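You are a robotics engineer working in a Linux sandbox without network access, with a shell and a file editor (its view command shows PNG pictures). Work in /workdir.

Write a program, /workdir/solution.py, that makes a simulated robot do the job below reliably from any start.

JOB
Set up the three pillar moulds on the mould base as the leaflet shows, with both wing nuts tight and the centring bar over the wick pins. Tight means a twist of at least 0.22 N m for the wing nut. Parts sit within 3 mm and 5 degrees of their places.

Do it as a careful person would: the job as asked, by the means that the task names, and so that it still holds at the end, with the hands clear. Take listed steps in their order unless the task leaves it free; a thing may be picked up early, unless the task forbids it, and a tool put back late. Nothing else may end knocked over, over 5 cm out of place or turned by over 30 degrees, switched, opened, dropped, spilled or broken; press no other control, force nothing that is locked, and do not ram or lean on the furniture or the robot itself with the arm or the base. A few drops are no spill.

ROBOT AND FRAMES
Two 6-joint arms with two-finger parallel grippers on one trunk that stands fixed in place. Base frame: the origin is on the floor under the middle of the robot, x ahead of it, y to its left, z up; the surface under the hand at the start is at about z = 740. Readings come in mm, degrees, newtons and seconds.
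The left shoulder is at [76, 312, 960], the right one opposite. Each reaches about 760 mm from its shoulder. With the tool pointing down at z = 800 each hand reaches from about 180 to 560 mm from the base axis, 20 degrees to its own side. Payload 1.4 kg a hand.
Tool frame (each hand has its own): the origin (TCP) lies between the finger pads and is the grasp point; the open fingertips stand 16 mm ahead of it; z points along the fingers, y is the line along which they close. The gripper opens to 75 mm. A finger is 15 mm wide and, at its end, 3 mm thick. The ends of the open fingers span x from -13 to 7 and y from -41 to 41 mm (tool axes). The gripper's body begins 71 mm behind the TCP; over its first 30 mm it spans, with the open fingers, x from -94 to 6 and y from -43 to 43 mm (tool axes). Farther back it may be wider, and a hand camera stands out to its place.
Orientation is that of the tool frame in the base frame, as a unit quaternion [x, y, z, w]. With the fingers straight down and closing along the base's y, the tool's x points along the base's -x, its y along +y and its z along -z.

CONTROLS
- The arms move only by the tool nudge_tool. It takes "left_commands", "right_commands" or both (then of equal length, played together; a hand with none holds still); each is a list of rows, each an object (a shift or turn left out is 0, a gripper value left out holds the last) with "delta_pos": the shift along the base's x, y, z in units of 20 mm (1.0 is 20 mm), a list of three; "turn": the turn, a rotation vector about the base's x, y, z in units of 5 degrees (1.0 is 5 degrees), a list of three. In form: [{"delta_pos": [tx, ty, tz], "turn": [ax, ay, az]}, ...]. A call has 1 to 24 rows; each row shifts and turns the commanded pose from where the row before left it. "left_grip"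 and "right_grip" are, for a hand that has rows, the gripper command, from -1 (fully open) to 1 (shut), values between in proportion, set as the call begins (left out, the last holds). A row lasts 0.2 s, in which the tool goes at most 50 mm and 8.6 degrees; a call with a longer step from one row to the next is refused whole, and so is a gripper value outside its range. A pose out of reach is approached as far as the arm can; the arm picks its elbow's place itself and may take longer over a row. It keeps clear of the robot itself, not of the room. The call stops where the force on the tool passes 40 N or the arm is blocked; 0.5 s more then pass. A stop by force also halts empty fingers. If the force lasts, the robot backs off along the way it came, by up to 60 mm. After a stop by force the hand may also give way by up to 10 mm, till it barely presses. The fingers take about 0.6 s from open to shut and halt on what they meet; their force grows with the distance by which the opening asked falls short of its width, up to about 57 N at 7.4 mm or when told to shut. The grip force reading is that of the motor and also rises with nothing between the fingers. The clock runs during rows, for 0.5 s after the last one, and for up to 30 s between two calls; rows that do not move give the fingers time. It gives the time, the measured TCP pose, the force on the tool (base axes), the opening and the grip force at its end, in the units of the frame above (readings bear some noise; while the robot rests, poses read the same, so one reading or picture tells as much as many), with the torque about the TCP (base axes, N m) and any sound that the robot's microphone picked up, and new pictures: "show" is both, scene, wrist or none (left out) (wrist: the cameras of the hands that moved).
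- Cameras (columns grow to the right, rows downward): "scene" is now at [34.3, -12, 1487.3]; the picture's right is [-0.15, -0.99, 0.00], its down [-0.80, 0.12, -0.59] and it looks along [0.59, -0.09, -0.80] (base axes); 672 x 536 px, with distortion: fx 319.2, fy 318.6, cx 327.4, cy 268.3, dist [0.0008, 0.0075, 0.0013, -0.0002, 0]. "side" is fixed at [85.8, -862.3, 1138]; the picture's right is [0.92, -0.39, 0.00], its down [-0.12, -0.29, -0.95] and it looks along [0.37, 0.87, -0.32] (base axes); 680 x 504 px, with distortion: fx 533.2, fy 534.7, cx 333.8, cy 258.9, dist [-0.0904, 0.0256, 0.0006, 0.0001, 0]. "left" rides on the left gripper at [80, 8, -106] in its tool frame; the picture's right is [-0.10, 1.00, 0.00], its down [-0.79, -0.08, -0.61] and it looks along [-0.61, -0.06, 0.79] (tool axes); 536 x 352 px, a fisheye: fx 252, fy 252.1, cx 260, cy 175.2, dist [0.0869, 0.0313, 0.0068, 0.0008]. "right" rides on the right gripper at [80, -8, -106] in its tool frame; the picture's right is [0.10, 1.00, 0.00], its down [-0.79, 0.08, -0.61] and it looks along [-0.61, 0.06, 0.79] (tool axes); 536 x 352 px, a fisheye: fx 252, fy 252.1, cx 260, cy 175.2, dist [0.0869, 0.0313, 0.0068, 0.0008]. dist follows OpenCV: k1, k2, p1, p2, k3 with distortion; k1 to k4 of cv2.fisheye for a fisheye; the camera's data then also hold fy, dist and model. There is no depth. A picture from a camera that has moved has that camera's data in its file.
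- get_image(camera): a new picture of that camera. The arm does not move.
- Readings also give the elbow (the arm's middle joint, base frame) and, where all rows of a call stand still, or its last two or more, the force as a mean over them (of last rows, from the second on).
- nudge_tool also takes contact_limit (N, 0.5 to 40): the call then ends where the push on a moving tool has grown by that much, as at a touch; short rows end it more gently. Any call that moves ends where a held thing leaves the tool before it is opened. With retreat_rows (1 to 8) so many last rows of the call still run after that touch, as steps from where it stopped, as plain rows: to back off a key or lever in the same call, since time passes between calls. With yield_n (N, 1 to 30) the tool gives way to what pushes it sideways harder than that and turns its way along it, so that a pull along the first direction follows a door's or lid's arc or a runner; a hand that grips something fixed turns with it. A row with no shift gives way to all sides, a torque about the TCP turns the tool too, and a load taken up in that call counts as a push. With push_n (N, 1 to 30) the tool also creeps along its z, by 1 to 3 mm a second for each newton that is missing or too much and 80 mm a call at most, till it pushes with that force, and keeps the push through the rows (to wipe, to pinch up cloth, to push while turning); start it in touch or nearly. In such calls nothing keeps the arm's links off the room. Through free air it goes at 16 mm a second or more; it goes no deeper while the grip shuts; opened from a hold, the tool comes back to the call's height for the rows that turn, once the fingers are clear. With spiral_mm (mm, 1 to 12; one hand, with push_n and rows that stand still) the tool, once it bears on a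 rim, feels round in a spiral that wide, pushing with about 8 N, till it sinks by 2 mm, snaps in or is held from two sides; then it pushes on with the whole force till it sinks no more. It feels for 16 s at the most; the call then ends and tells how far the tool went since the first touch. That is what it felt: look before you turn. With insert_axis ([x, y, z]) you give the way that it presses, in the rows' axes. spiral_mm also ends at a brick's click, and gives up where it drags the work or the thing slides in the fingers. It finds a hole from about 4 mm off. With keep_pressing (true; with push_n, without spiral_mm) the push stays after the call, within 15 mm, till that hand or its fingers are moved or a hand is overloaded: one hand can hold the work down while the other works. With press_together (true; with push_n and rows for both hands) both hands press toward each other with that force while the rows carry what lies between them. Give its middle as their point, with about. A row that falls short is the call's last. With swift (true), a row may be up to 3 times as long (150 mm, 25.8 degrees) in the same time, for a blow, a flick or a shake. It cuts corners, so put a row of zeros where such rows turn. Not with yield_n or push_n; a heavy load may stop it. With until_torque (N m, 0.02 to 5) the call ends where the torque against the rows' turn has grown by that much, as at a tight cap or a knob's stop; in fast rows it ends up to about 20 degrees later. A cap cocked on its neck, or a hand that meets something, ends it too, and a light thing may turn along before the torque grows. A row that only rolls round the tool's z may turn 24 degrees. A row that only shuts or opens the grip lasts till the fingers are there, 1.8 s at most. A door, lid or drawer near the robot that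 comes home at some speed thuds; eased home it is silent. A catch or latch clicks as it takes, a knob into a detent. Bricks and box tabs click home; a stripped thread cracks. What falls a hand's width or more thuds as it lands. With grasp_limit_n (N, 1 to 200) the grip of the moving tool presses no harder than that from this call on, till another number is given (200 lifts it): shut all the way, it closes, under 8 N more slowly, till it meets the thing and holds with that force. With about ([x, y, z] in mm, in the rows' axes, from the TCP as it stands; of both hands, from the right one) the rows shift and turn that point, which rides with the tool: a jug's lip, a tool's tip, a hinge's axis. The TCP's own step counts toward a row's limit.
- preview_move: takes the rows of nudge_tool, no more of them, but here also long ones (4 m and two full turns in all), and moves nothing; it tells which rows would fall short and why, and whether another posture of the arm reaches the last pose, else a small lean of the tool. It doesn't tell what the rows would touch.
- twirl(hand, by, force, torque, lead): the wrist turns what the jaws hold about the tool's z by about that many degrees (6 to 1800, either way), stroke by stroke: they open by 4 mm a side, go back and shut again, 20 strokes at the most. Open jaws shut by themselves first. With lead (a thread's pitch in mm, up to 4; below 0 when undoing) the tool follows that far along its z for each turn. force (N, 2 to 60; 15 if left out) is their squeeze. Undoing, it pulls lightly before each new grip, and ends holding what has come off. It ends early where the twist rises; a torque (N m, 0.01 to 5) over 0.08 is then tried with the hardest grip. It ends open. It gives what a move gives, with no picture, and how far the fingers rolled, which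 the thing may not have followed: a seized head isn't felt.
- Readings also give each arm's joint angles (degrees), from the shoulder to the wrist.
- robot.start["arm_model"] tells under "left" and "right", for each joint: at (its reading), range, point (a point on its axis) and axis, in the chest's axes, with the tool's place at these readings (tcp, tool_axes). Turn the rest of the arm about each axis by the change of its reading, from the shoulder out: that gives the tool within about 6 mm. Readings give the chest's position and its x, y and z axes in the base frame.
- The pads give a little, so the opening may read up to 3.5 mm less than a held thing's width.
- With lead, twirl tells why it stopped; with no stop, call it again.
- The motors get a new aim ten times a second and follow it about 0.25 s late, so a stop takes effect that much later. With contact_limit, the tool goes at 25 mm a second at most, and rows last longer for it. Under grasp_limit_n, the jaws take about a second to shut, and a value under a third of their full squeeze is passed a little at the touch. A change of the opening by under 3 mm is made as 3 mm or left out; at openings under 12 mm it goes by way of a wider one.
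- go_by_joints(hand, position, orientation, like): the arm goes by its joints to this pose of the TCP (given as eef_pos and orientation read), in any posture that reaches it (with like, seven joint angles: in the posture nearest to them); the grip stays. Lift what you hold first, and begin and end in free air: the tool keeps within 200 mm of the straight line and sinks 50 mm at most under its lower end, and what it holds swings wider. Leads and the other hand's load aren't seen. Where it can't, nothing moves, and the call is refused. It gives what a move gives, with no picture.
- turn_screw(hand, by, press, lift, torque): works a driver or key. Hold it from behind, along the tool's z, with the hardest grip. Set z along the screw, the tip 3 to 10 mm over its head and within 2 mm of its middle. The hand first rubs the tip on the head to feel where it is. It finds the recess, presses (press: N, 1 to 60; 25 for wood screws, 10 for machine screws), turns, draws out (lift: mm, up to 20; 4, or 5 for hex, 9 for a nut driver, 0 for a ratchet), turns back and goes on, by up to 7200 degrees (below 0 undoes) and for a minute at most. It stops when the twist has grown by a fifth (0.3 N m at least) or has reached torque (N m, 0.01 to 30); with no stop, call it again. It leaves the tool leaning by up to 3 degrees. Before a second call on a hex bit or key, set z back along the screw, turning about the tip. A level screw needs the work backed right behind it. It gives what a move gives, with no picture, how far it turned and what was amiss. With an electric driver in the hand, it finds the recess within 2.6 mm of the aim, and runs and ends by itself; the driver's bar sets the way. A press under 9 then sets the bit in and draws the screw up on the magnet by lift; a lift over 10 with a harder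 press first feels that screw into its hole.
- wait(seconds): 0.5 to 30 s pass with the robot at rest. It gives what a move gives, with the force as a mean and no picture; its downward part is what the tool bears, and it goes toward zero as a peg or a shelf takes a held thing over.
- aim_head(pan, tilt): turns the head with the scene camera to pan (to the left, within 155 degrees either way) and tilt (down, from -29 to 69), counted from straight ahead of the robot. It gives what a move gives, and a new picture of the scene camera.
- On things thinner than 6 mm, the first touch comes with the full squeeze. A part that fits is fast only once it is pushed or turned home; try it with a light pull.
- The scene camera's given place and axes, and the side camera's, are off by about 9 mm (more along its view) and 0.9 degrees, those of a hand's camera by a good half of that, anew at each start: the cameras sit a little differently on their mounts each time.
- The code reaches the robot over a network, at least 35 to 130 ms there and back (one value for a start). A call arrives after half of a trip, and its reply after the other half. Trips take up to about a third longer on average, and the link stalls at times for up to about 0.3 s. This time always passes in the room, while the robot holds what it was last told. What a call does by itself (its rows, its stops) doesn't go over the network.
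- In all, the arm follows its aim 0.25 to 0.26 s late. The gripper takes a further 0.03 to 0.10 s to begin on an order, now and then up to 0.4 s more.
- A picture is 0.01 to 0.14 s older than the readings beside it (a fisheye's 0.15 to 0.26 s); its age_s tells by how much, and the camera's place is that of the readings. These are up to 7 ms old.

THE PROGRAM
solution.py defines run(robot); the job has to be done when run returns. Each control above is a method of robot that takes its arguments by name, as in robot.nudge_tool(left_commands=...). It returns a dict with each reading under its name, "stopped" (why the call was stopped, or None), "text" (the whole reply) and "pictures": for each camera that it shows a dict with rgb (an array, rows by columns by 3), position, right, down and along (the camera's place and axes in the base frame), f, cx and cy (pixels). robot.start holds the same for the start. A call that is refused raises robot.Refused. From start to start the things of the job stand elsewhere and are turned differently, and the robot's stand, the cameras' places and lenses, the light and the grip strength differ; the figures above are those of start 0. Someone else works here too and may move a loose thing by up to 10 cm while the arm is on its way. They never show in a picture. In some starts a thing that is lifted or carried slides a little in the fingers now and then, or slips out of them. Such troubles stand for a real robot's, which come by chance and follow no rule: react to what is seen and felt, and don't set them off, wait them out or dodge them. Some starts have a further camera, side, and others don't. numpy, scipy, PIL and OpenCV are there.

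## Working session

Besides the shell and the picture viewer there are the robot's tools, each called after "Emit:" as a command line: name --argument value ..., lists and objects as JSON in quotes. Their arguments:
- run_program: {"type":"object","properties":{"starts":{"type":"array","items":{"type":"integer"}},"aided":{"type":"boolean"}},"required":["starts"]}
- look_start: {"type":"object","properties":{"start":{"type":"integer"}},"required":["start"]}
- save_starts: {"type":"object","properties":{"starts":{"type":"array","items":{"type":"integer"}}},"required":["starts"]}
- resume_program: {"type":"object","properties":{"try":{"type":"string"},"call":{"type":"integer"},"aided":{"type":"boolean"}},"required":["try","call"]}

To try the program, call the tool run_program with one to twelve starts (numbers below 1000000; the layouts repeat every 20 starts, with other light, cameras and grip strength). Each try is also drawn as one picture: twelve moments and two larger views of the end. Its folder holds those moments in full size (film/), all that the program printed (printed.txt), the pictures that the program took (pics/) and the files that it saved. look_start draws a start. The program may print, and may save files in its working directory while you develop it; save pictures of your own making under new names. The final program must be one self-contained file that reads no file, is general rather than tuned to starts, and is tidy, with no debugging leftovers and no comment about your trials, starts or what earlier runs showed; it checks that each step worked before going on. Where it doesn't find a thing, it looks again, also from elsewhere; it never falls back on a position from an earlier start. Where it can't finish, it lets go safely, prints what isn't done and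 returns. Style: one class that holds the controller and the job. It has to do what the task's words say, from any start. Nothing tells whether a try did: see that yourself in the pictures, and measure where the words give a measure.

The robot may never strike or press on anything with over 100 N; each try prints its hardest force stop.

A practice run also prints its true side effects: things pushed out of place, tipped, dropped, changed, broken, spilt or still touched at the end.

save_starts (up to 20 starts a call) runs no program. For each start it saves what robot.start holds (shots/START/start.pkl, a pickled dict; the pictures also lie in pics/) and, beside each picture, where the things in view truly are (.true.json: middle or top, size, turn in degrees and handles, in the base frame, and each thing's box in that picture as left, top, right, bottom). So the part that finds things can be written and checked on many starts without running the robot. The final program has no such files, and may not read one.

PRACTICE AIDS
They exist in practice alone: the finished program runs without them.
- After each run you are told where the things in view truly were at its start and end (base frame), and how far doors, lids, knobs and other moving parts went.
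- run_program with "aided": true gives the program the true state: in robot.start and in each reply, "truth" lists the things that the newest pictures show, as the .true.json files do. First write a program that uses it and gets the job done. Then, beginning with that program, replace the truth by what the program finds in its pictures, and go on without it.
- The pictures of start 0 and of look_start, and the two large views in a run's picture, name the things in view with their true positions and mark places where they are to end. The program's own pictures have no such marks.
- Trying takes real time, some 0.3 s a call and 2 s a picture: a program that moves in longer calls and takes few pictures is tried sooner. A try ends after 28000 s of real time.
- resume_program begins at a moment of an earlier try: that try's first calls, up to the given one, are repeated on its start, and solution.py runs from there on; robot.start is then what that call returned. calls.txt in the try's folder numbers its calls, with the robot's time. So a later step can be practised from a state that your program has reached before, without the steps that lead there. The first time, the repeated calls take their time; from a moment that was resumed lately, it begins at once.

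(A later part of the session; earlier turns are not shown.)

```bash
cd /workdir; cat src/ctl.py
```

```text
from seek import *
#--
ERROR_SPREAD = np.array([[5, 5, 12, .8, .8, .8], [.7, .7, .7, 2.5, 2, 2.5], [.1, .04, .04, .25, .3, .3], [8, 8, 3, .5, .4, .1]])
PLAY = np.array([.1, 0, 0, 0, 0, .07])
FRICTION = np.array([.11, .3, .18, .22, .22, .19])
BACK, TALL = 45., BOARD + 80
FINGER = np.array([(6.5, 17.5, -36), (6.5, 7.05, -11), (6.5, 2.2, 16), (6.5, 0, 16), (-7.6, 0, 16), (-20.8, 0, 0), (-34.7, 0, -24)])
TIGHT = .45
ASIDE = np.array([(0, 0), (0, 0), (1.8, 0), (-1.8, 0), (0, 1.4), (0, -1.4), (3.4, 0), (-3.4, 0), (2, 2), (-2, 2), (-2, -2), (2, -2)])
Setback = RuntimeError


class Moulds:
    def __init__(self, robot):
        self.robot, self.now = robot, robot.start
        self.arms = self.left, self.right = [make_arm(robot.start, side) for side in ('left', 'right')]
        for arm, other in self.arms, self.arms[::-1]:
            arm.neighbour = np.array([other.points[0], put(forward(other, other.parked), -45 * X)])[:, :2]
            arm.cast = colour_cast(robot.start['pictures'][arm.side])
            arm.view = make_view(robot.start['pictures'][arm.side], arm.cast)
            arm.given = inv(reading(self.now, arm.side)) @ arm.view.T
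            arm.q = np.array(self.now[arm.side + '_joint angles'])[JOINTS]
            arm.play, arm.lead = np.zeros((2, 6))
            arm.opening, arm.held, arm.sights, arm.marks = 75., None, [], []
            set_errors(arm, np.zeros((4, 6)))
        self.chance = np.random.default_rng(0)
        self.errors, self.floor, self.changed, self.slots = np.zeros(60), TABLE, True, [-69.5, 0, 69.5]
        self.base, self.plate, self.bar = make_base(), make_plate(), make_bar()
        self.boards = [make_board('seal board', ((80, 106), (-95, 95), (9, 31))),
                       make_board('clamp board', *[((x - 3.8, x + 3.8), (-106, 2), (9, 18)) for x in (-60.4, 60.4)])]
        self.seals, self.pins, self.tubes = ([make(size) for size in SIZES] for make in (make_seal, make_pin, make_tube))
        self.nuts = [make_nut(x) for x in (-POST, POST)]
        self.parts = [*self.seals, *self.pins, *self.tubes, self.plate, *self.nuts, self.bar]
        self.landmarks = [self.base, *self.boards]
        self.furniture = [make_leaflet(), make_tray()]
        self.shelf = make_thing('shelf', None, [block((-900, -60), (350, 1200), (0, 800))])
        self.trunk = make_thing('trunk', None, [block((-200, 150), (-500, 500), (800, 890))], T=frame())
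        self.things = [*self.landmarks, *self.parts, *self.furniture, self.shelf, self.trunk]

    # Moving

    def call(self, name, **arguments):
        self.now = getattr(self.robot, name)(**arguments)
        for arm in self.arms:
            q = np.array(self.now[arm.side + '_joint angles'])[JOINTS]
            arm.q, arm.play = q, np.clip(arm.play + arm.q - q, -PLAY, PLAY)
        return self.now['stopped'] or 'the pose is out of reach' * ('out of reach' in self.now['text'])

    def come_to_rest(self, arm):
        """Wait till the arm has stopped swinging."""
        for _ in range(20):
            before = reading(self.now, arm.side)
            self.call('wait', seconds=.5)
            if np.linalg.norm(gap(reading(self.now, arm.side), before)) < .6:
                break

    def pose(self, arm):
        """Where the tool truly is."""
        return carried(arm, arm.q, arm.play) @ inv(forward(arm, arm.q)) @ reading(self.now, arm.side)

    def steer(self, arm, postures, rest=2, **options):
        """Move the arm's aim through the postures; gives why it was stopped, if it was."""
        aims = [forward(arm, joints(arm, self.pose(arm)) + arm.lead)]
        for q in postures:
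            aims += list(between(aims[-1], forward(arm, q), 49, 8.5))
        steps = [gap(B, A) for A, B in zip(aims, aims[1:])] + [np.zeros(6)] * rest
        arm.lead = np.zeros(6)
        for first in range(0, len(steps), 24):
            rows = [{'delta_pos': (d[:3] / 20).tolist(), 'turn': (d[3:] / 5).tolist()} for d in steps[first:first + 24]]
            stopped = self.call('nudge_tool', **{arm.side + '_commands': rows}, **options)
            if stopped or (first + 24 >= len(steps) and arm.q[2] < 38):
                self.come_to_rest(arm)
            if arm.held:
                self.feel_hold(arm, stopped)
            if stopped:
                return stopped
        arm.lead = postures[-1] - joints(arm, self.pose(arm))

    def feel_hold(self, arm, stopped):
        """Notice a part that has left the fingers, and may then have dropped into its place, or has turned in them."""
        held, opening = arm.held, self.now[arm.side + '_opening']
        if opening < 1 or 'left the tool' in stopped:
            home, arm.held = self.base.T @ held.part.home, None
            held.part.T = home if np.linalg.norm((self.pose(arm) @ held.T - home)[:2, 3]) < 50 else None
            raise Setback('it slipped out of the fingers')
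        if opening < held.width - 3:
            held.width = opening
            raise Setback('it has turned in the fingers')

    def follow(self, arm, path, rest=2, touch=False, pace=2.5, **options):
        """Lead the tool through the poses, allowing for the lag that friction gives each joint.

        The elbow turns by pace degrees a row at most. A stretched arm swings, so it goes slower and in a move of its own."""
        q = joints(arm, np.r_[[self.pose(arm)], path])
        counts = abs(np.diff(q[:, 2])) / np.interp(q[1:, 2], [25, 60], [pace / 2, pace])
        q = np.concatenate([q[:1], *(np.linspace(a, b, int(n) + 2)[1:] for a, b, n in zip(q, q[1:], counts))])
        lags = [np.clip(arm.lead, -FRICTION, FRICTION)]
        for step in np.diff(q, axis=0):
            lags.append(np.clip(lags[-1] + 3 * step, -FRICTION, FRICTION))
        stretched = q[:-1, 2] < (46 if q[:, 2].min() < 36 and np.ptp(q[:, 2]) > 25 else 0)
        for leg in np.split((q + lags - lags[0] + arm.lead)[1:], 1 + np.flatnonzero(np.diff(stretched))):
            stopped = self.steer(arm, leg, rest, **options)
            if stopped and (options or 'force' in stopped or np.linalg.norm((carried(arm, leg[-1]) - self.pose(arm))[:3, 3]) > 25):
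                break
            stopped = None
        if not touch:
            arm.lead = np.clip(arm.lead, -FRICTION, FRICTION)
            if stopped and not options:
                raise Setback(stopped)
        return stopped

    def bear(self, arm, T, point, force, shake=0., drift=0.):
        """Aim at a pose so that the arm pushes there with a force, circling sideways so that nothing jams."""
        q = joints(arm, T)
        start, end = joints(arm, self.pose(arm)) + arm.lead, q + drift + strain(arm, q, put(T, point), force)
        way = np.array([(start + end) / 2, end])
        if shake:
            radius = np.array([.5, 1, 1, 1, 1, 1, 1, .8, .6, .3, 0])[:, None] * shake
            a = np.radians(np.arange(len(radius)) * 60)
            circle = joints(arm, frames(T[:3, 3] + radius * np.c_[np.cos(a), np.sin(a), 0 * a], T[:3, :3])) - q
            way = np.r_[way[:1], end + circle]
        return self.steer(arm, way, 1)

    def relax(self, arm):
        """Take the load off the arm where it stands."""
        self.bear(arm, self.pose(arm), np.zeros(3), np.zeros(3))

    def line(self, arm, T, step=8., **options):
        return self.follow(arm, between(self.pose(arm), T, step, step / 2), **options)

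    def settle(self, arm, T, within=1., tries=4, point=(0, 0, 0)):
        """Go to a pose near by, and make up for the joints' softness till the tool's point is there."""
        for _ in range(tries):
            at = self.pose(arm)
            if np.linalg.norm((put(T, point) - put(at, point)) * [1, 1, .5]) < within and np.linalg.norm(gap(T, at)[3:]) < 1:
                break
            self.line(arm, T)

    def back_off(self, arm, back=BACK):
        """Draw the hand back along its fingers, less far where the arm would come to its limits."""
        way = self.pose(arm) @ frames(np.outer(np.linspace(-back, -20, 6), Z), np.eye(3))
        self.line(arm, way[np.minimum(room(arm, joints(arm, way)), 0).argmax()], 10)

    def grip(self, arm, opening, force=200):
        arm.opening = float(round(opening))
        self.call('nudge_tool', **{arm.side + '_commands': [{}], arm.side + '_grip': 1 - arm.opening / 37.5}, grasp_limit_n=force)
        return self.now[arm.side + '_opening']

    def clearance(self, arm, poses, opening=None, skip=None, touch=False, floor=TABLE):
        """The least distance of the hand, and of what it holds, from the things around, for each pose."""
        balls = hand_balls(arm.opening if opening is None else opening)
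        if touch:
            balls = balls - np.outer(np.interp(balls[:, 2], [-15, 5], [0, 4]), [0, 0, 0, 1])
        if arm.held:
            skip = arm.held.part
            edges = put(arm.held.T, np.concatenate([s.edges[::5, :3] for s in skip.shape if s.sign > 0]))
            balls = np.r_[balls, np.insert(edges[::1 + len(edges) // 150], 3, 1, axis=1)]
        P = np.einsum('nij,mj->nmi', poses[:, :3, :3], balls[:, :3]) + poses[:, None, :3, 3]
        motor = [[*(arm.wrist + (arm.points[4] - arm.wrist) * k), 1] for k in (1, 1.7)]
        P = np.concatenate([P, (links(arm, inverse(arm, poses))[3] @ np.transpose(motor))[:, :3].swapaxes(1, 2)], 1)
        radius = np.r_[balls[:, 3], 40, 40]
        return np.minimum(self.least_gap(P, radius, skip), (P[..., 2] - radius).min(1) - np.maximum(floor, self.floor))

    def headroom(self, arm, poses, opening, skip):
        """The least distance from the tall loose parts of a hand that sinks under each pose, as it does on starting off."""
        balls = hand_balls(opening)
        P = np.einsum('nij,mj->nmi', poses[:, :3, :3], balls[:, :3]) + poses[:, None, :3, 3] - 10 * Z
        tall = [p for p in self.tubes + self.pins if p.T is not None and not p.seated and p is not skip and abs(p.T[2, 2]) > .5]
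        return np.min([np.full(len(P), 99.), *((distance(p, P) - balls[:, 3]).min(1) for p in tall)], 0)

    def least_gap(self, P, radius, skip):
        """The least distance from the things for each row of balls."""
        least = (P[..., 2] - TABLE - radius).min(1)
        middle = P.mean(1)
        size = np.linalg.norm(P - middle[:, None], axis=2).max(1)
        for thing in self.things:
            if thing.T is not None and thing is not skip:
                near = distance(thing, middle) < size + np.minimum(least, 60) + np.max(radius)
                if near.any():
                    least[near] = np.minimum(least[near], (distance(thing, P[near]) - radius).min(1))
        return least

    def raised(self, arm, T, rise, least=2.):
        """The posture with the tool that much higher, drawn toward the shoulder as far as its reach needs."""
        inward = unit((arm.points[0] - T[:3, 3]) * [1, 1, 0])
        q = joints(arm, frames(T[:3, 3] + Z * rise + np.outer(np.arange(0, 200, 10), inward), T[:3, :3]))
        fine = np.flatnonzero(room(arm, q) > least)
        return q[fine[0]] if len(fine) else joints(arm, T)

    def travel(self, arm, T, margin=20.):
        """Go to a pose by the lowest way that keeps clear of the things."""
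        best, ends = None, [(E, min(2, room(arm, joints(arm, E)) - .1)) for E in (self.pose(arm), T)]
        for height in (0, 830, 870, 910, 950, 990, 1030, 1070):
            tops = [self.raised(arm, E, max(0, height - E[2, 3]), least) for E, least in ends]
            stations = [joints(arm, self.pose(arm)), *tops, joints(arm, T)]
            q = np.concatenate([np.linspace(a, b, 41) for a, b in zip(stations, stations[1:])])
            path = carried(arm, q)
            effort = np.maximum(np.linalg.norm(np.diff(path[:, :3, 3], axis=0), axis=1) / 38,
                                np.linalg.norm(turn_of(path[1:, :3, :3] @ path[:-1, :3, :3].swapaxes(1, 2)), axis=1) / 7)
            effort = np.r_[0, effort.cumsum()] + 1e-9 * np.arange(len(q))

            def sampled(n):
                return carried(arm, np.transpose([np.interp(np.linspace(0, effort[-1], n), effort, j) for j in q.T]))
            path = sampled(int(effort[-1] * 3) + 3)
            away = path[:, None, :3, 3] - path[[0, -1], :3, 3]
            free = self.clearance(arm, path, floor=np.where(np.linalg.norm(away[..., :2], axis=2).min(1) > 80, TALL - 15, TABLE))
            away = np.linalg.norm(away, axis=2) * .3
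            spare = (free - np.minimum(margin, (free[[0, -1]] + away - 1).min(1))).min()
            if best is None or spare > best[0]:
                best = spare, sampled(int(effort[-1]) + 2)[1:]
            if spare >= 0:
                break
        return self.follow(arm, best[1], rest=3, pace=12)

    def park(self, arm):
        self.travel(arm, carried(arm, arm.parked))

    def make_way(self, arm):
        """Get the other arm out of this one's way."""
        other = self.left if arm is self.right else self.right
        if abs(other.q[1:5] - FOLDED).max() > 10:
            self.park(other)
        return arm

    def nearest(self, point):
        return self.make_way(min(self.arms, key=lambda arm: np.linalg.norm(arm.points[0] - point)))

    def fold(self, arm):
        """Draw the hand in toward its shoulder, so that it swings clear of the furniture at the side."""
        self.follow(arm, carried(arm, np.linspace(arm.q, [arm.q[0], *FOLDED, arm.q[5]], 7)[1:]), rest=0, pace=12)

    # Seeing

    def around(self, thing, T, skip=()):
        """The shapes and poses of the things that may hide a part of this one at T."""
        return [(t.shape, t.T) for t in self.things if t is not thing and t.T is not None and t.shape
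                and all(t is not s for s in skip) and distance(t, T[None, :3, 3])[0] < (150 if thing.grasps else 240)]

    def refit(self, thing, views, reach, doubt, slack=.01, mates=()):
        """Find a thing near its pose; mates are things that are fixed to it."""
        others, mates = self.around(thing, thing.T, mates), [(t.shape, inv(thing.T) @ t.T) for t in mates]
        T = slide(views, thing.shape, thing.T, reach, others, mates)
        return max((fit(views, thing.shape, start, doubt, others, prior=thing.T, slack=slack, mates=mates) for start in (T, thing.T)),
                   key=lambda f: f.score - .004 * ((gap(f.T, thing.T) / doubt) ** 2).sum())

    def blind(self, arm):
        """The part of the hand's picture that the hand itself may fill."""
        hand = np.zeros(arm.view.size[::-1], np.uint8)
        finger = np.r_[FINGER, [(-70, 0, -40), (6.5, 0, -71), (6.5, 32, -60)]] + Y * self.now[arm.side + '_opening'] / 2
        body = [(x, y, z) for x in (-94, 10) for y in (-75, 0, 75) for z in (-58, -110)]
        for points in (finger, finger * [1, -1, 1], body):
            cv2.fillConvexPoly(hand, cv2.convexHull(lens(arm.view, put(inv(arm.mount), points)).astype(np.int32)), 1)
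        return cv2.dilate(hand, np.ones((9, 9)))

    def snap(self, arm):
        """A picture of the hand's camera."""
        self.come_to_rest(arm)
        v = make_view(self.robot.get_image(camera=arm.side)['pictures'][arm.side], arm.cast)
        v.T = self.pose(arm) @ arm.mount
        if arm.held:
            arm.held.part.T = self.pose(arm) @ arm.held.T
        dark = (v.smooth.max(2) < .55 * v.level) & (np.ptp(v.smooth, axis=2) < .12 * v.level)
        v.free = 1 - cv2.dilate(cv2.morphologyEx(self.blind(arm) & dark, cv2.MORPH_OPEN, np.ones((3, 3))), np.ones((7, 7)))
        return v

    def look(self, arm, at, trust=12):
        """A picture of a place; the base or the board next to it shows where the hand is, better than the joints do.

        If they differ by more than trust (mm), it is the landmark that has moved."""
        arm.foot = arm.stand
        v = self.snap(arm)
        mark = min(self.landmarks, key=lambda t: distance(t, at[None])[0])
        riders = [p for p in self.parts if p.T is not None and (p.seated if mark is self.base else distance(mark, p.T[None, :3, 3])[0] < 10)]
        mates = [p for p in riders if p.seated and p.kind in ('seal', 'plate')]

        def shift(found):
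            d = gap(found.T, mark.T) * [1, 1, 0, 0, 0, 1]
            return d, np.linalg.norm(d * [1, 1, 0, 0, 0, 3])
        found = self.refit(mark, [v], 9, [2, 2, 2, .4, .4, .4], mates=mates)
        lost = found.score < .5 and found.seen > 400
        if lost or shift(found)[1] > trust:
            loose = self.refit(mark, [v], 90 if lost else 15, [40, 40, 2, .4, .4, 5], mates=mates)
            d, size = shift(loose)
            if size > trust and loose.seen > 400 and loose.score > max(.55, found.score + (.15 if size > 15 else -.02)):
                found, motion = loose, moved(mark.T, d) @ inv(mark.T)
                for thing in mark, *riders:
                    thing.T = motion @ thing.T
                if arm.held and mark is self.base:
                    raise Setback('the base has moved')
        if found.score > .45:
            arm.foot = mark.T @ inv(found.T) @ arm.foot
        v.T = self.pose(arm) @ arm.mount
        return v

    def vantages(self, arm, target, ranges, margin):
        """Tool poses that look at a point, the most upright first."""
        azimuth = angle(Z, X, target - arm.points[0])
        side, tilt, roll, stand = spread((-75, -50, -25, 0, 25, 50, 75), (0, 15, 30, 45, 60), range(-135, 136, 45), ranges)
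        R = pointing(azimuth + side, tilt, roll)
        poses = frames(target - R[:, :, 2] * stand[:, None], R)[np.argsort(tilt + abs(roll) + abs(side), kind='stable')]
        poses = poses[(room(arm, joints(arm, poses)) > 6) & (poses[:, :3, :3] @ arm.mount[:3, 3] @ Z > 20)]
        return poses[self.clearance(arm, poses) > margin]

    def outlooks(self, arm, middle, count):
        """High tool poses that together show all the table around a point from several sides."""
        poses = np.concatenate([self.vantages(arm, middle + 90 * d, (230, 290), 40) for d in ring(1, 0, n=4)])
        eyes = poses @ arm.mount
        x, y = spread(*[np.arange(-240, 241, 40)] * 2)
        ground = np.c_[x, y, 0 * x] + middle
        C = np.einsum('nmi,nij->nmj', ground - eyes[:, None, :3, 3], eyes[:, :3, :3])
        worth = sample(np.pad(1 - self.blind(arm)[1:-1, 1:-1], 1), lens(arm.view, C)) * np.minimum(
            350 * (eyes[:, 2, 3:] - TABLE) / (C * C).sum(2), 1)
        need, chosen = np.exp(-(x * x + y * y) / 300 ** 2), []
        for _ in range(count):
            chosen.append((worth @ need).argmax())
            need *= 1 - .6 * worth[chosen[-1]]
            worth *= np.minimum(np.linalg.norm(eyes[:, :3, 3] - eyes[chosen[-1], :3, 3], axis=1, keepdims=True) / 120, 1)
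        return poses[sorted(chosen, key=lambda i: joints(arm, poses[i])[5])]

    def adjust(self, guesses):
        """Fit the arms' errors and the landmarks' places to all sights of them and of the fingers."""
        def misses(x):
            places = x[48:].reshape(3, 4)
            for mark, guess, d in zip(self.landmarks, guesses, places):
                mark.T = moved(guess, np.r_[d[:3], 0, 0, d[3]])
            shared = places.mean(0) * [1, 1, 0, 0]
            out = [shared / 20, ((places - shared) / [10, 10, .3, 4]).ravel()]
            for arm, errors in zip(self.arms, x[:48].reshape(2, 4, 6)):
                set_errors(arm, errors)
                out.append((errors / ERROR_SPREAD).ravel())
                if arm.sights:
                    q, play, rest, seen, weight, known = map(np.array, zip(*[(s.q, s.play, s.rest, s.T, s.weight, s.mark.T) for s in arm.sights]))
                    out.append((weight @ gap(carried(arm, q, play) @ rest @ arm.mount @ seen, known)[..., None]).ravel())
                out += [((lens(m.view, put(inv(arm.mount), m.P)) - m.uv) * m.normal).sum(1) * m.weight for m in arm.marks]
            return np.concatenate(out)
        self.errors = least_squares(misses, self.errors, loss='soft_l1', f_scale=2, max_nfev=7).x
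        return misses(self.errors)

    def sight(self, arm, s, reach):
        """Note where a shot shows its landmark, and which way round the base fits it better."""
        v, shape = s.view, s.mark.shape
        v.T = carried(arm, s.q, s.play) @ s.rest @ arm.mount
        T = slide([v], shape, s.mark.T, reach, turns=(-4, 0, 4))
        starts = [slide([v], shape, frame((T - v.T)[:3, 3] * nearer) @ T, 9, turns=(-2, 0, 2)) for nearer in (-.06, -.03, .03)]

        def best(starts):
            return max((fit([v], shape, T, [20] * 3 + [5] * 3, reaches=(6, 5, 3, 2, 2)) for T in starts), key=lambda f: f.score)
        found, s.reversed = best([s.mark.T, T, *starts]), 0.
        if s.mark is self.base:
            other = best([found.T @ ROUND[12]])
            other.T, s.reversed = other.T @ ROUND[12], other.score - found.score
            found = other if s.reversed > 0 else found
        if found.score > .5 and found.seen > 500:
            doubt = 4 * np.linalg.inv(found.info) + np.diag([.4, .4, .4, .12, .12, .15]) ** 2
            s.T, s.weight = inv(v.T) @ found.T, np.linalg.cholesky(np.linalg.inv(doubt)).T
            arm.sights.append(s)

    def mark_fingers(self, arm, v, opening, reach):
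        """Where the view shows the edges of the fingers."""
        corners = FINGER + Y * (opening / 2 + .5)
        P, along = np.concatenate([
            [np.linspace(a, b, 2 * n + 1)[1::2], np.tile(unit(b - a), (n, 1))]
            for i, n in ((0, 14), (1, 10), (2, 3), (4, 9), (5, 10)) for a, b in (corners[i:i + 2], corners[i:i + 2] * [1, -1, 1])], 1)
        uv = lens(v, put(inv(arm.mount), P))
        normal = unit((lens(v, put(inv(arm.mount), P + along / 10)) - uv)[:, ::-1] * [1, -1])
        offset, weight = match(v, Bag(uv=uv, normal=normal, line=np.zeros(len(P), bool), channels=np.array([CHANNELS[None]])), reach)
        return Bag(view=v, P=P, uv=uv + normal * offset[:, None], normal=normal, weight=weight * 2 / reach)

    def round_trip(self, arm):
        """Tool poses that look at the base in postures as unlike each other as can be."""
        far = np.linalg.norm(self.base.T[:2, 3] - arm.points[0, :2]) > 600
        poses = self.vantages(arm, self.base.T[:3, 3] + 40 * Z, (130, 170, 220) if far else (100, 130, 170), 40)
        q = joints(arm, poses) * [2, .5, .5, 1, 1.5, .6]
        chosen = [0]
        while len(chosen) < min(10, len(q)):
            chosen.append(np.linalg.norm(q[:, None] - q[chosen], axis=2).min(1).argmax())
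        return poses[[0] + sorted(chosen[1:], key=lambda i: q[i, 5])]

    def calibrate(self):
        """Look at the boards and the base from many postures, and learn how the arms and cameras truly sit."""
        self.floor, guesses = TALL, [mark.T for mark in self.landmarks]
        rigid = [(thing, thing.T) for thing in (*self.furniture, *self.pins) if thing.T is not None]
        for arm, board in zip(self.arms, self.boards):
            shots = []
            for mark in board, self.base:
                for T in self.outlooks(arm, board.T[:3, 3], 5) if mark is board else self.round_trip(arm):
                    self.travel(arm, T, 35)
                    shots.append(Bag(view=self.snap(arm), mark=mark, q=arm.q, play=arm.play,
                                     rest=inv(forward(arm, arm.q)) @ reading(self.now, arm.side)))
                    self.sight(arm, shots[-1], 60 if len(arm.sights) < 2 else 36)
                    self.adjust(guesses)
                    for thing, first in rigid:
                        thing.T = frame(self.errors[48:].reshape(3, 4)[:, :3].mean(0)) @ first
            arm.sights = []
            for shot in shots:
                self.sight(arm, shot, 12)
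            fingers = make_view({**self.robot.start['pictures'][arm.side],
                                 'rgb': np.percentile([s.view.rgb for s in shots], 75, axis=0).astype(np.uint8)})
            for reach in (10, 6, 4, 2, 2):
                arm.marks = [self.mark_fingers(arm, fingers, 75, reach)]
                self.adjust(guesses)
            for shot in shots:
                del shot.view
            self.park(arm)
            if len(arm.sights) < 7:
                raise Setback(f'the {arm.side} camera does not make out the base and its board')
        if sum(s.reversed for arm in self.arms for s in arm.sights) > 0:
            self.base.T = self.base.T @ ROUND[12]
        self.slots.sort(reverse=bool(self.base.T[1, 0] > 0))
```

```bash
cd /workdir; cat src/find.py src/shapes.py src/seek.py
```

```text
from ctl import *
#--
    # Finding

    def level_under(self, P):
        """The height of the table, board, base or seated plate under the points."""
        z = np.full(len(P), TABLE)
        for mark in self.landmarks + [self.plate] * bool(self.plate.seated):
            if mark.T is not None:
                Q = put(inv(mark.T), P)
                for b in mark.blocks[mark.blocks[:, 6] == 0]:
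                    z[(abs(Q[:, :2] - b[:2]) < b[3:5]).all(1)] = (mark.T[2, 3] if mark.grasps else TABLE) + b[2] + b[5]
        return z

    def laid(self, part, T):
        """The nearest pose in which the part rests flat, and whether it then lies wholly on one level."""
        if part.kind == 'pin' and abs(T[2, 2]) > .8:
            return frame([*T[:2, 3], BOARD + 2], T[:3, :3]), True
        if part.kind == 'tube' and T[2, 2] < -.7:
            T = T @ part.same[-1]
        lean = min(part.leans, key=lambda a: abs(np.degrees(np.arccos(T[2, 2])) - a))
        way = np.cross(Z, T[:3, 2]) if lean else T[:3, 0]
        if lean and part.kind == 'nut':
            way = T[:3, 0] * np.sign(T[:3, 0] @ way)
        flat = frame(R=spin(Z, angle(Z, X, way))) @ resting(part, turn(X * lean))
        flat = frame((middle_of(part, T) - middle_of(part, flat)) * [1, 1, 0]) @ flat
        levels = self.level_under(put(flat, np.concatenate([s.edges[:, :3] for s in part.shape])))
        return frame(Z * levels.max()) @ flat, np.ptp(levels) < 1

    def tumble(self, part, middle, views):
        """Find how a nut lies, by trying all ways against the spans of its silhouettes."""
        ways, sightings = unit(ring(1, 0, n=16))[:, :2].T, []
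        for v in views:
            _, labels, _, centres = cv2.connectedComponentsWithStats((v.channels[..., 4] > 120 * BRASSY).astype(np.uint8))
            scale = v.f[0] / np.linalg.norm(v.T[:3, 3] - middle)
            near = np.linalg.norm(centres - pixel(v, middle), axis=1) < 20 * scale
            uv = np.argwhere(np.isin(labels, 1 + np.flatnonzero(near[1:])))[:, ::-1]
            if len(uv) > 60 * scale ** 2:
                sightings.append((v, (uv @ ways).max(0) + .5))
        if len(sightings) < 2:
            return Bag(T=frame(middle), score=0., seen=0.)
        across = [np.eye(3) - np.outer(*[ray(v, ways @ span / 8)] * 2) for v, span in sightings]
        middle = np.linalg.solve(sum(across) + np.eye(3) / 1e3, sum(a @ v.T[:3, 3] for a, (v, _) in zip(across, sightings)) + middle / 1e3)
        R = Rotation.random(4000, random_state=1).as_matrix()
        points = np.concatenate([s.points[::1 + len(s.points) // 20] for s in part.shape])
        centre = points[(points @ R[:, 0].T).argmax(0)].mean(0)
        points = (points - centre) @ R.swapaxes(1, 2) + middle
        misses = [(pixel(v, points) @ ways).max(1) - span for v, span in sightings]
        cost = sum(((m - m @ ways.T @ ways / 8) ** 2).mean(1) for m in misses)
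        return max((fit(views, part.shape, frame(middle, R[i]) @ frame(-centre), [3, 3, 3, 15, 15, 15], reaches=(4, 3, 3, 2, 2), slack=.5)
                    for i in np.argsort(cost)[:8]), key=lambda f: f.score)

    def candidate(self, thing, T, views):
        """Fit a thing whose footprint has been seen at T."""
        if thing.kind == 'nut':
            return self.tumble(thing, T[:3, 3] + (BOARD + 4) * Z, views)
        T = frame(TABLE * Z) @ T
        if not thing.grasps:
            f = fit(views, thing.shape, slide(views, thing.shape, T, 12), [20, 20, 10, 1, 1, 4], reaches=(6, 5, 3, 2, 2), prior=T)
            f.T = frame(at_height(views[0], pixel(views[0], f.T[:3, 3]), TABLE), spin(Z, angle(Z, X, f.T[:3, 0])))
            return f
        T[2, 3] += self.level_under(middle_of(thing, T)[None])[0] - TABLE + 9 * (thing.kind == 'plate')
        starts = [T, T @ ROUND[12]] if thing.kind == 'plate' else [T]
        others = self.around(thing, T)
        return max((fit(views, thing.shape, slide(views, thing.shape, S, 12, others, turns=(-8, 0, 8), level=True), [4, 4, 4, 6, 6, 6],
                        others, (4, 3, 3, 2, 2), slack=.7) for S in starts), key=lambda f: f.score)

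    def search(self, things, views, zone):
        """Find things of one kind in a zone of the table, by their footprints first and then by their edges."""
        found, first = [], things[0]
        for known in self.things:
            if known.T is not None and first.grasps and not (known is self.base and first.kind in ('seal', 'nut', 'plate')):
                zone = zone & (distance(known, np.insert(GROUND, 2, BOARD + 10, axis=2)) > 0)
        for k, (_, height, tint, _) in enumerate(first.looks):
            field = chart(views, TABLE + 4 + height, tint)
            for thing in things[:1] if first.kind in ('nut', 'pin') else things:
                lean, _, _, yaws = thing.looks[k]
                rest = resting(thing, turn(X * lean)) if thing.footprint is None else frame()
                footprint = put(rest, corners(thing))[:, :2] if thing.footprint is None else np.array(thing.footprint, float)
                for likeness, T in matches(field, footprint, yaws, zone, len(things) + 5):
                    f = self.candidate(thing, T @ rest, views)
                    f.worth = f.score * min(1, f.seen / 60) + .15 * min(likeness, 1.4)
                    found += [(f, t) for t in things if t.name == thing.name or t.kind == 'pin']
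        for f, thing in sorted(found, key=lambda pair: -pair[0].worth):
            taken = any(t.T is not None and distance(t, middle_of(thing, f.T)[None])[0] < (0 if t.kind == 'board' else 4)
                        for t in self.things if t.kind != 'board' or t.kind != thing.kind)
            phantom = any(np.linalg.norm(f.T[:3, 3] - p) < 12 for p in thing.phantoms)
            if thing.T is None and f.worth > thing.sure and not taken and not phantom:
                thing.T = f.T

    def find_bench(self):
        """Find the base, the boards and what stands behind them with the head's camera."""
        x, y = np.moveaxis(GROUND, 2, 0)
        for pan, tilt in (-8, 58), (-25, 52), (12, 52), (-8, 45):
            self.call('aim_head', pan=pan, tilt=tilt)
            picture = self.now['pictures']['scene']
            views = [make_view(picture, colour_cast(picture))]
            if self.base.T is None:
                self.search([self.base], views, x < 700)
            if self.base.T is not None:
                ahead, left = self.base.T[:2, 3]
                for thing, zone in zip(self.boards + self.furniture, (y > left + 100, y < left - 100, x > ahead + 90, x > ahead + 90)):
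                    if thing.T is None:
                        self.search([thing], views, zone)
            if all(t.T is not None for t in self.landmarks + self.furniture):
                break
        if any(t.T is None for t in self.landmarks):
            raise Setback('the base and the boards are not all in sight')
        self.shelf.T = frame(self.boards[0].T[:3, 3])
        self.rack_pins()

    def rack_pins(self):
        for pin, y in zip(self.pins, self.slots):
            if not pin.seated:
                pin.T = self.boards[0].T @ frame([91.5, y, 11])

    def miss_moved(self, views, skip=None):
        """Forget the loose parts that the views should show and do not."""
        for part in self.parts:
            if part.T is not None and not part.seated and part is not skip:
                found = fit(views, part.shape, part.T, [4, 4, 3, 8, 8, 8], self.around(part, part.T), (6, 4, 3, 2, 2), slack=1)
                if found.seen > 200 and found.score < .25:
                    part.T, self.changed = None, True

    def survey(self, afresh):
        """Look over the table from above and find the loose parts; afresh, from new sides and trusting nothing."""
        self.floor, views = TALL, []
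        middles = [mark.T[:3, 3] + afresh * self.chance.uniform(-70, 70, 3) * [1, 1, 0] for mark in self.boards + [self.base] * afresh]
        for part in self.parts:
            if afresh and not part.seated:
                part.T = None
        self.rack_pins()
        for middle in middles:
            arm = self.nearest(middle)
            for i, T in enumerate(self.outlooks(arm, middle, 5)):
                self.travel(arm, T, 35)
                views.append(self.look(arm, middle, 12 if i else 6))
        leaflet = self.furniture[0]
        if leaflet.T is not None:
            T = slide(views, leaflet.shape, leaflet.T, 24, turns=(-4, -2, 0, 2, 4), level=True)
            found = fit(views, leaflet.shape, T, [9, 9, .3, .2, .2, 3], reaches=(6, 4, 3, 2), slack=2)
            leaflet.T = found.T if found.score > .5 else leaflet.T
        self.miss_moved(views)
        zone = np.min([np.linalg.norm(GROUND - middle[:2], axis=2) for middle in middles], 0) < 350
        for kind in ('plate', 'seal', 'nut', 'tube', 'bar', 'pin'):
            lost = [p for p in self.parts if p.kind == kind and p.T is None]
            if lost:
                self.search(lost, views, zone)
        self.floor, self.changed = TABLE, False

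    def locate(self, part):
        """Make sure that the part's place is known, and that of the others after a change."""
        for again in range(4):
            if part.T is None or self.changed:
                self.survey(again > 0)
            if part.T is None:
                part.phantoms = []
        if part.T is None:
            raise LookupError(f'the {part.name} is nowhere to be seen')

    def two_views(self, middle, skip=None):
        """Close views of a point from two sides."""
        arm = self.nearest(middle)
        poses = self.vantages(arm, middle, (80, 110, 140), 20)
        if not len(poses):
            raise Setback('it lies out of reach')
        eyes = (poses @ arm.mount)[:, :3, 3]
        sights = unit(eyes - middle)
        cost = np.interp(self.least_gap(np.linspace(eyes, middle + 0 * eyes, 30, axis=1)[:, :-3], 0, skip), [0, 20], [2, 0])
        cost += np.arange(len(poses)) / len(poses) + np.linalg.norm(eyes - middle, axis=1) / 200 + self.chance.uniform(0, .2, len(poses))
        views = []
        for i in cost.argmin(), (cost + 5 * np.maximum(sights @ sights[cost.argmin()], .6)).argmin():
            self.travel(arm, poses[i])
            views.append(self.look(arm, middle, 12 if views else 5))
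        return views

    def inspect(self, part):
        """Look at a loose part from two sides and find how it lies."""
        views = self.two_views(middle_of(part, part.T), part)
        first, middle = part.T, middle_of(part, part.T)
        fits = [self.tumble(part, middle, views)] if part.kind == 'nut' else []
        for part.T in self.laid(part, first)[0], first:
            fits.append(self.refit(part, views, 12, [6, 6, 3, 8, 8, 8], .5))
        if max(f.score for f in fits) < .5:
            part.T = slide(views, part.shape, first, 45, self.around(part, first), turns=range(-15, 16, 5), level=True)
            fits.append(self.refit(part, views, 6, [6, 6, 3, 8, 8, 8], .5))
        found = max(fits, key=lambda f: f.score)
        T, even = self.laid(part, found.T)
        flat = fit(views, part.shape, T, [4, 4, .5, .4, .4, 6], self.around(part, T), (5, 4, 3, 2, 2), slack=.7)
        part.T = flat.T if flat.score > found.score - (.15 if even else .02) else found.T
        self.miss_moved(views, part)
        if max(flat.score, found.score) < .35:
            part.T, part.phantoms = None, [*part.phantoms, first[:3, 3]]
        if part.T is None or self.changed:
            raise Setback('things are not where they were')
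from kin import *
#--
TABLE, BOARD = 740., 749.
SIZES = {'large': (60, 28.5), 'medium': (0, 24.5), 'small': (-60, 20.5)}
HOLES = np.array([x * X for x, _ in SIZES.values()])
POST, DECK, FLOOR, SHOULDER, STUD = 106., 20., 18.5, 101.8, 116.
SEAL_FLOOR, PIN_FOOT, PITCH = 22.5, 5., 1.25
ROUND = frames(np.zeros(3), spin(Z, np.arange(0, 360, 15)))
PIN_TIP = [rod(2, -22, 0, pitch=1.5)]


def block(xs, ys, zs):
    return [np.mean(xs), np.mean(ys), np.mean(zs), np.ptp(xs) / 2, np.ptp(ys) / 2, np.ptp(zs) / 2, 0]


def drum(r, z0, z1, x=0.):
    return [x, 0, (z0 + z1) / 2, r, r, (z1 - z0) / 2, 1]


def make_thing(kind, shape, blocks, **more):
    return Bag(**{'kind': kind, 'name': kind, 'slope': np.eye(3), 'shape': shape, 'blocks': np.array(blocks, float), 'T': None,
                  'grasps': [], 'seated': False, 'failures': 0, 'phantoms': [], 'pinches': [], 'flat': False, 'footprint': None, 'sure': .6, 'push': 4, 'shake': 3, 'leans': [0], 'give': [1.2, .3, 1.2, .7, 1.5, .7], **more})


def grasp(at, tilt, width, yaw=0., pad=(-2, 0, 5), cost=0.):
    """A way to hold a part: the pads' point lies at a point of the part, the tool leans about its closing line."""
    R = pointing(yaw, tilt)
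    return Bag(T=frame(at - R @ pad, R), pad=np.array(pad, float), width=width, gape=16, touch=False, rough=False,
               twist=frame(), cost=cost + ((tilt - 8) / 25) ** 2)


def tip_grasp(at, tilt, width, yaw=0., cost=0., middle=False):
    """A grasp with the very tips, whose lowest corner comes down to the point's height."""
    x = np.interp(tilt, [-40, 0, 40], [-7, -2.5, 3] if middle else [-6.5, -1, 5.5])
    lift = max((6.5 - x) * np.sin(np.radians(tilt)), (-7.6 - x) * np.sin(np.radians(tilt)))
    return grasp(at + Z * lift, tilt, width, yaw, (x, 0, 16), cost)


def corners(part):
    return np.concatenate([s.points for s in part.shape if s.sign > 0])


def middle_of(part, T):
    return put(T, Z * np.ptp(corners(part)[:, 2]) / 2)


def resting(part, R):
    """The pose of a part that rests on the origin, turned by R."""
    T = frame(R=R)
    points = put(T, corners(part))
    return frame(-np.r_[(points.min(0) + points.max(0))[:2] / 2, points[:, 2].min()]) @ T


def screwed(axis, degrees):
    """The motions of a nut that is screwed down by these angles on an upright stud through a point."""
    degrees = np.asarray(degrees, float)
    R = spin(Z, -degrees)
    return frames(axis - R @ axis - np.multiply.outer(degrees / 360 * PITCH, Z), R)


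def make_base():
    shape = [box((-120, 120), (-41.8, 41.8), (0, DECK))]
    blocks = [block((-120, 120), (-42, 42), (0, DECK))]
    for x, r in SIZES.values():
        shape += [rod(r + 1.1, 16.75, DECK, x, sign=-1, style=None), rod(r + 1.1, 18.74, 18.75, x, sign=0, style='line'),
                  rod(2.3, 6, 16.75, x, sign=-1, style='top')]
    for x in (-POST, POST):
        shape += [rod(8.75, DECK, SHOULDER, x), rod(3.8, SHOULDER, 113.5, x)]
        blocks += [drum(9, DECK, SHOULDER, x), drum(4, SHOULDER, STUD, x)]
    return make_thing('base', shape, blocks, looks=[(0, 14, 'grey', range(0, 180, 4))])


def make_board(name, *ledges):
    sides = [((-130, 130), (-110, 110), (0, 9)), *ledges]
    return make_thing('board', [box(*s, pitch=6) for s in sides], [block(xs, ys, (0, zs[1])) for xs, ys, zs in sides], name=name,
                      looks=[(0, 5, 'wood', range(-15, 16, 3))])


def make_leaflet():
    sheet = solid([(x + t, y, z) for x, z in ((0, 0), (147, 258)) for t in (0, 2) for y in (-210, 210)], pitch=8, style='limb')
    return make_thing('leaflet', [sheet], [block((-6, 200), (-215, 215), (-10, 305))], slope=turn(29.7 * Y), footprint=[(x, y) for x in (0, 60) for y in (-212, 212)],
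                      looks=[(0, -4, 'grey', range(-24, 25, 3))])


def make_tray():
    return make_thing('tray', [box((-152, 152), (-104, 104), (0, 48), pitch=8)], [block((-160, 160), (-112, 112), (0, 58))],
                      footprint=ring(1, 0)[:, :2] * [130, 90], looks=[(0, 30, 'red', [0])], sure=.45)


def make_seal(size):
    x, r = SIZES[size]
    shape = [rod(r, 0, 13, tint='red'), rod(2.4, 0, 4, sign=-1, style=None), rod(r - 3.2, 4, 13, sign=-1, style=None)]
    grasps = [tip_grasp(np.array([0, side * (r - 1.6), 6.]), tilt, 3, middle=True) for side in (-1, 1) for tilt in (-24, -12, 0, 12, 24, 36, 46)]
    return make_thing('seal', shape, [drum(r, 0, 13)], name=size + ' seal', home=frame([x, 0, FLOOR]), same=ROUND,
                      pinches=[([(0, 0, 6)] * 2, Y, 2 * r)], grasps=grasps, rise=7, mouth=1.5, force=20, give=[2.5, .4, 1.2, 2, 2, .5], looks=[(0, 13, 'red', [0])])


def make_pin(size):
    shape = [rod(2, 0, 126)]
    grasps = [grasp(Z * z, tilt, 4, cost=(z - 70) / 8) for tilt in range(6, 67, 10) for z in (70, 85, 100)]
    grasps += [grasp(Z * 120, tilt, 4, pad=(-2, 0, 10), cost=20) for tilt in range(0, 61, 15)]
    lying = frame(R=turn(Y * 90))
    for tilt in (-45, -33, -22, 0):
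        g = tip_grasp(put(lying, Z * 85) - 2 * Z, tilt, 4, 180, cost=16)
        g.T, g.touch = inv(lying) @ g.T, True
        grasps.append(g)
    return make_thing('pin', shape, [drum(2, 0, 126)], name=size + ' wick pin', home=frame([SIZES[size][0], 0, PIN_FOOT]),
                      pinches=[([Z * 30, Z * 96], Y, 4)], flat=True, same=np.r_[ROUND, ROUND @ frame(Z * 126, turn(X * 180))], grasps=grasps, rise=31, mouth=17.5, force=200, push=22, leans=[0, 90],
                      looks=[(90, 2, 'grey', range(0, 180, 3))])


def make_tube(size):
    x, r = SIZES[size]
    shape = [rod(r - 3.55, 0, 80, style='limb'), rod(r - 5.05, 0, 80, sign=-1)]
    same = np.r_[ROUND, ROUND @ frame(Z * 80, turn(X * 180))]
    return make_thing('tube', shape, [drum(r - 4, 0, 77)], name=size + ' tube', home=frame([x, 0, SEAL_FLOOR]), same=same,
                      pinches=[([Z * 8, Z * 72], Y, 2 * r - 8)], grasps=[grasp(Z * 67, tilt, 2 * r - 8) for tilt in range(-48, 85, 12)], rise=122, mouth=9, force=15, shake=5, leans=[0, 90],
                      looks=[(0, 84, 'shade', [0]), (90, r - 6, 'grey', range(0, 180, 10)), (50, 35, 'grey', range(0, 360, 20))])


def make_plate():
    shape = [box((-118, 118), (-28, 28), (0, 6))]
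    shape += [rod(r - 6.5, 0, 6, x, sign=-1) for x, r in SIZES.values()]
    shape += [rod(4.5, 0, 6, x, sign=-1) for x in (-POST, POST)]
    grasps = [tip_grasp(np.array([x, 0, -4.]), tilt, 56, yaw, cost=12 + (x / 25) ** 2)
              for x in (-25, 0, 25) for tilt in (-15, 0, 15, 30) for yaw in (0, 180)]
    grasps += [tip_grasp(np.array([27.85, 0, 0]), tilt, 23, yaw, middle=True) for tilt in (-12, 0, 12, 24) for yaw in (90, 270)]
    return make_thing('plate', shape, [block((-118, 118), (-28, 28), (0, 6))], name='clamp plate',
                      home=frame(Z * SHOULDER), same=np.array([np.eye(4), frame(Z * 6, turn(X * 180))]), pinches=[([(-100, 0, 3), (100, 0, 3)], Y, 56)], flat=True, grasps=grasps, rise=42, mouth=14, force=40, shake=5,
                      looks=[(0, 18, 'blue', range(0, 180, 3))])


def make_bar():
    shape = [box((-76, 76), (-8, 8), (0, 12), pitch=2)]
    for x, _ in SIZES.values():
        shape += [rod(2.4, 9.4, 12, x, r1=4.5, sign=-1, style='top'), rod(2.4, 0, 9.4, x, sign=-1, style=None)]
    grasps = [tip_grasp(np.array([x, 0, 2.5]), tilt, 16, cost=(x / 40) ** 2) for x in (-30, 0, 30) for tilt in (-15, 0, 15, 30, 42)]
    return make_thing('bar', shape, [block((-76, 76), (-8, 8), (0, 12))], name='centring bar',
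                      home=frame(Z * (SHOULDER + 6)), same=ROUND[::12], pinches=[([(-68, 0, 6), (68, 0, 6)], Y, 16)], grasps=grasps, rise=36, force=200, give=[1.5, .3, 1.2, .7, 5, .7],
                      looks=[(0, z, 'wood', range(0, 180, 3)) for z in (10, 24)])


def make_nut(x):
    wing = [(7.35, .2), (14.5, 5.2), (19.3, 12), (18.7, 18.6), (12.7, 19.8), (7.8, 17.3), (5.3, 9.6)]
    shape = [solid(np.r_[ring(7.35, .1, n=24), ring(6, 10, n=24)], tint='brass', pitch=1.5)]
    shape += [solid([(side * a, y, z) for a, z in wing for y in (-1.4, 1.4)], tint='brass', pitch=1.5) for side in (-1, 1)]
    grasps = [tip_grasp(Z * 7., tilt, 39, 90) for tilt in (-12, 0, 15, 27, 38, 48, 56)]
    grasps += [tip_grasp(Z * 3., tilt, 14, cost=8, middle=True) for tilt in (0, 15, 27, 38, 48)]
    for side in (-1, 1):
        rest = frame(R=turn(X * 116 * side))
        for tilt in (-35, -30, -15, 0, 15, 30, 42, 47):
            g = tip_grasp(put(rest, Z * 15) - 3 * Z, tilt, 39, 90)
            g.T, g.touch, g.cost = inv(rest) @ g.T, True, g.cost / 3
            grasps.append(g)
    return make_thing('nut', shape, [drum(7.5, 0, 10), block((-19.7, 19.7), (-1.5, 1.5), (3, 20))],
                      name='wing nut', home=frame([x, 0, STUD]), same=ROUND[::12], pinches=[([Z * 13, Z * 16], X, 39), ([Z * 8] * 2, Z, 19), ([Z * 4] * 2, Y, 14)], flat=True, grasps=grasps, rise=12, mouth=1, force=25, tight=False, leans=[0, 116],
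                      footprint=ring(12, 0)[:, :2], sure=.35, looks=[(0, 8, 'gold', [0])])
from shapes import *
#--
CELL = 2.
GROUND = np.dstack(np.meshgrid(np.arange(150, 900, CELL), np.arange(-820, 640, CELL)))


def colour_cast(pic):
    """The camera's colour cast, judged by the table top, which is the greenest wide thing in sight."""
    v = make_view(pic)
    uv = pixel(v, np.insert(GROUND[::5, ::5].reshape(-1, 2), 2, TABLE, axis=1))
    colours = sample(cv2.blur(v.rgb.astype(np.float32), (5, 5)), uv[((uv > 3) & (uv < v.size - 4)).all(1)])
    colours = colours[(colours.max(1) > 70) & (colours.max(1) < 245)]
    colours /= colours.sum(1, keepdims=True)
    order = np.argsort(colours[:, 1] - colours[:, 0])
    return np.median(colours[order[len(order) * 7 // 10:]], 0) / [.322, .347, .331]


def chart(views, z, tint):
    """The views laid on the level z and merged into one map of a tint and of the edges' direction."""
    P = np.insert(GROUND, 2, z, axis=2)
    total, weights = 0, .05
    for v in views:
        uv = pixel(v, P)
        sight = v.T[:3, 3] - P
        weight = sample(np.pad(v.free[2:-2, 2:-2], 2), uv) * np.clip(400 * sight[..., 2] / (sight * sight).sum(2), 0, 1) ** 2
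        total = total + np.dstack([sample(tint_map(v, tint).clip(0, 1), uv), grain(sample(v.channels[..., :3], uv))]) * weight[..., None]
        weights = weights + weight[..., None]
    field = (total / weights).astype(np.float32)
    if tint in ('red', 'gold'):
        field[..., 1:] *= np.minimum(2 * cv2.dilate(field[..., 0], np.ones((9, 9))), 1)[..., None]
    return field


def matches(field, footprint, yaws, zone, count):
    """The places in a zone, with their turns, at which a footprint fits a chart best."""
    half = int(np.linalg.norm(footprint, axis=1).max() / CELL) + 8
    scores = []
    for yaw in yaws:
        mask = np.zeros((2 * half + 1,) * 2, np.uint8)
        corners = (footprint @ spin(Z, yaw)[:2, :2].T / CELL + half) * 16
        cv2.fillConvexPoly(mask, cv2.convexHull(corners.astype(np.int32)), 255, cv2.LINE_AA, 4)
        band = cv2.dilate(mask, cv2.getStructuringElement(cv2.MORPH_ELLIPSE, (13, 13))) - mask
        edges = grain(cv2.GaussianBlur(mask / 4., (0, 0), .8))
        kernel = np.dstack([mask / mask.sum() - .7 * band / band.sum(), edges * 2 / np.linalg.norm(edges, axis=2).sum()])
        scores.append(sum(cv2.filter2D(field[..., i], -1, kernel[..., i], borderType=cv2.BORDER_CONSTANT) for i in range(3)))
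    best, turns = np.max(scores, 0), np.argmax(scores, 0)
    peaks = np.argwhere(zone & (best > .25) & (best == cv2.dilate(best, np.ones((11, 11)))))
    peaks = peaks[np.argsort(-best[tuple(peaks.T)])[:count]]
    return [(best[i, j], frame([*GROUND[i, j], 0], spin(Z, yaws[turns[i, j]]))) for i, j in peaks]
```

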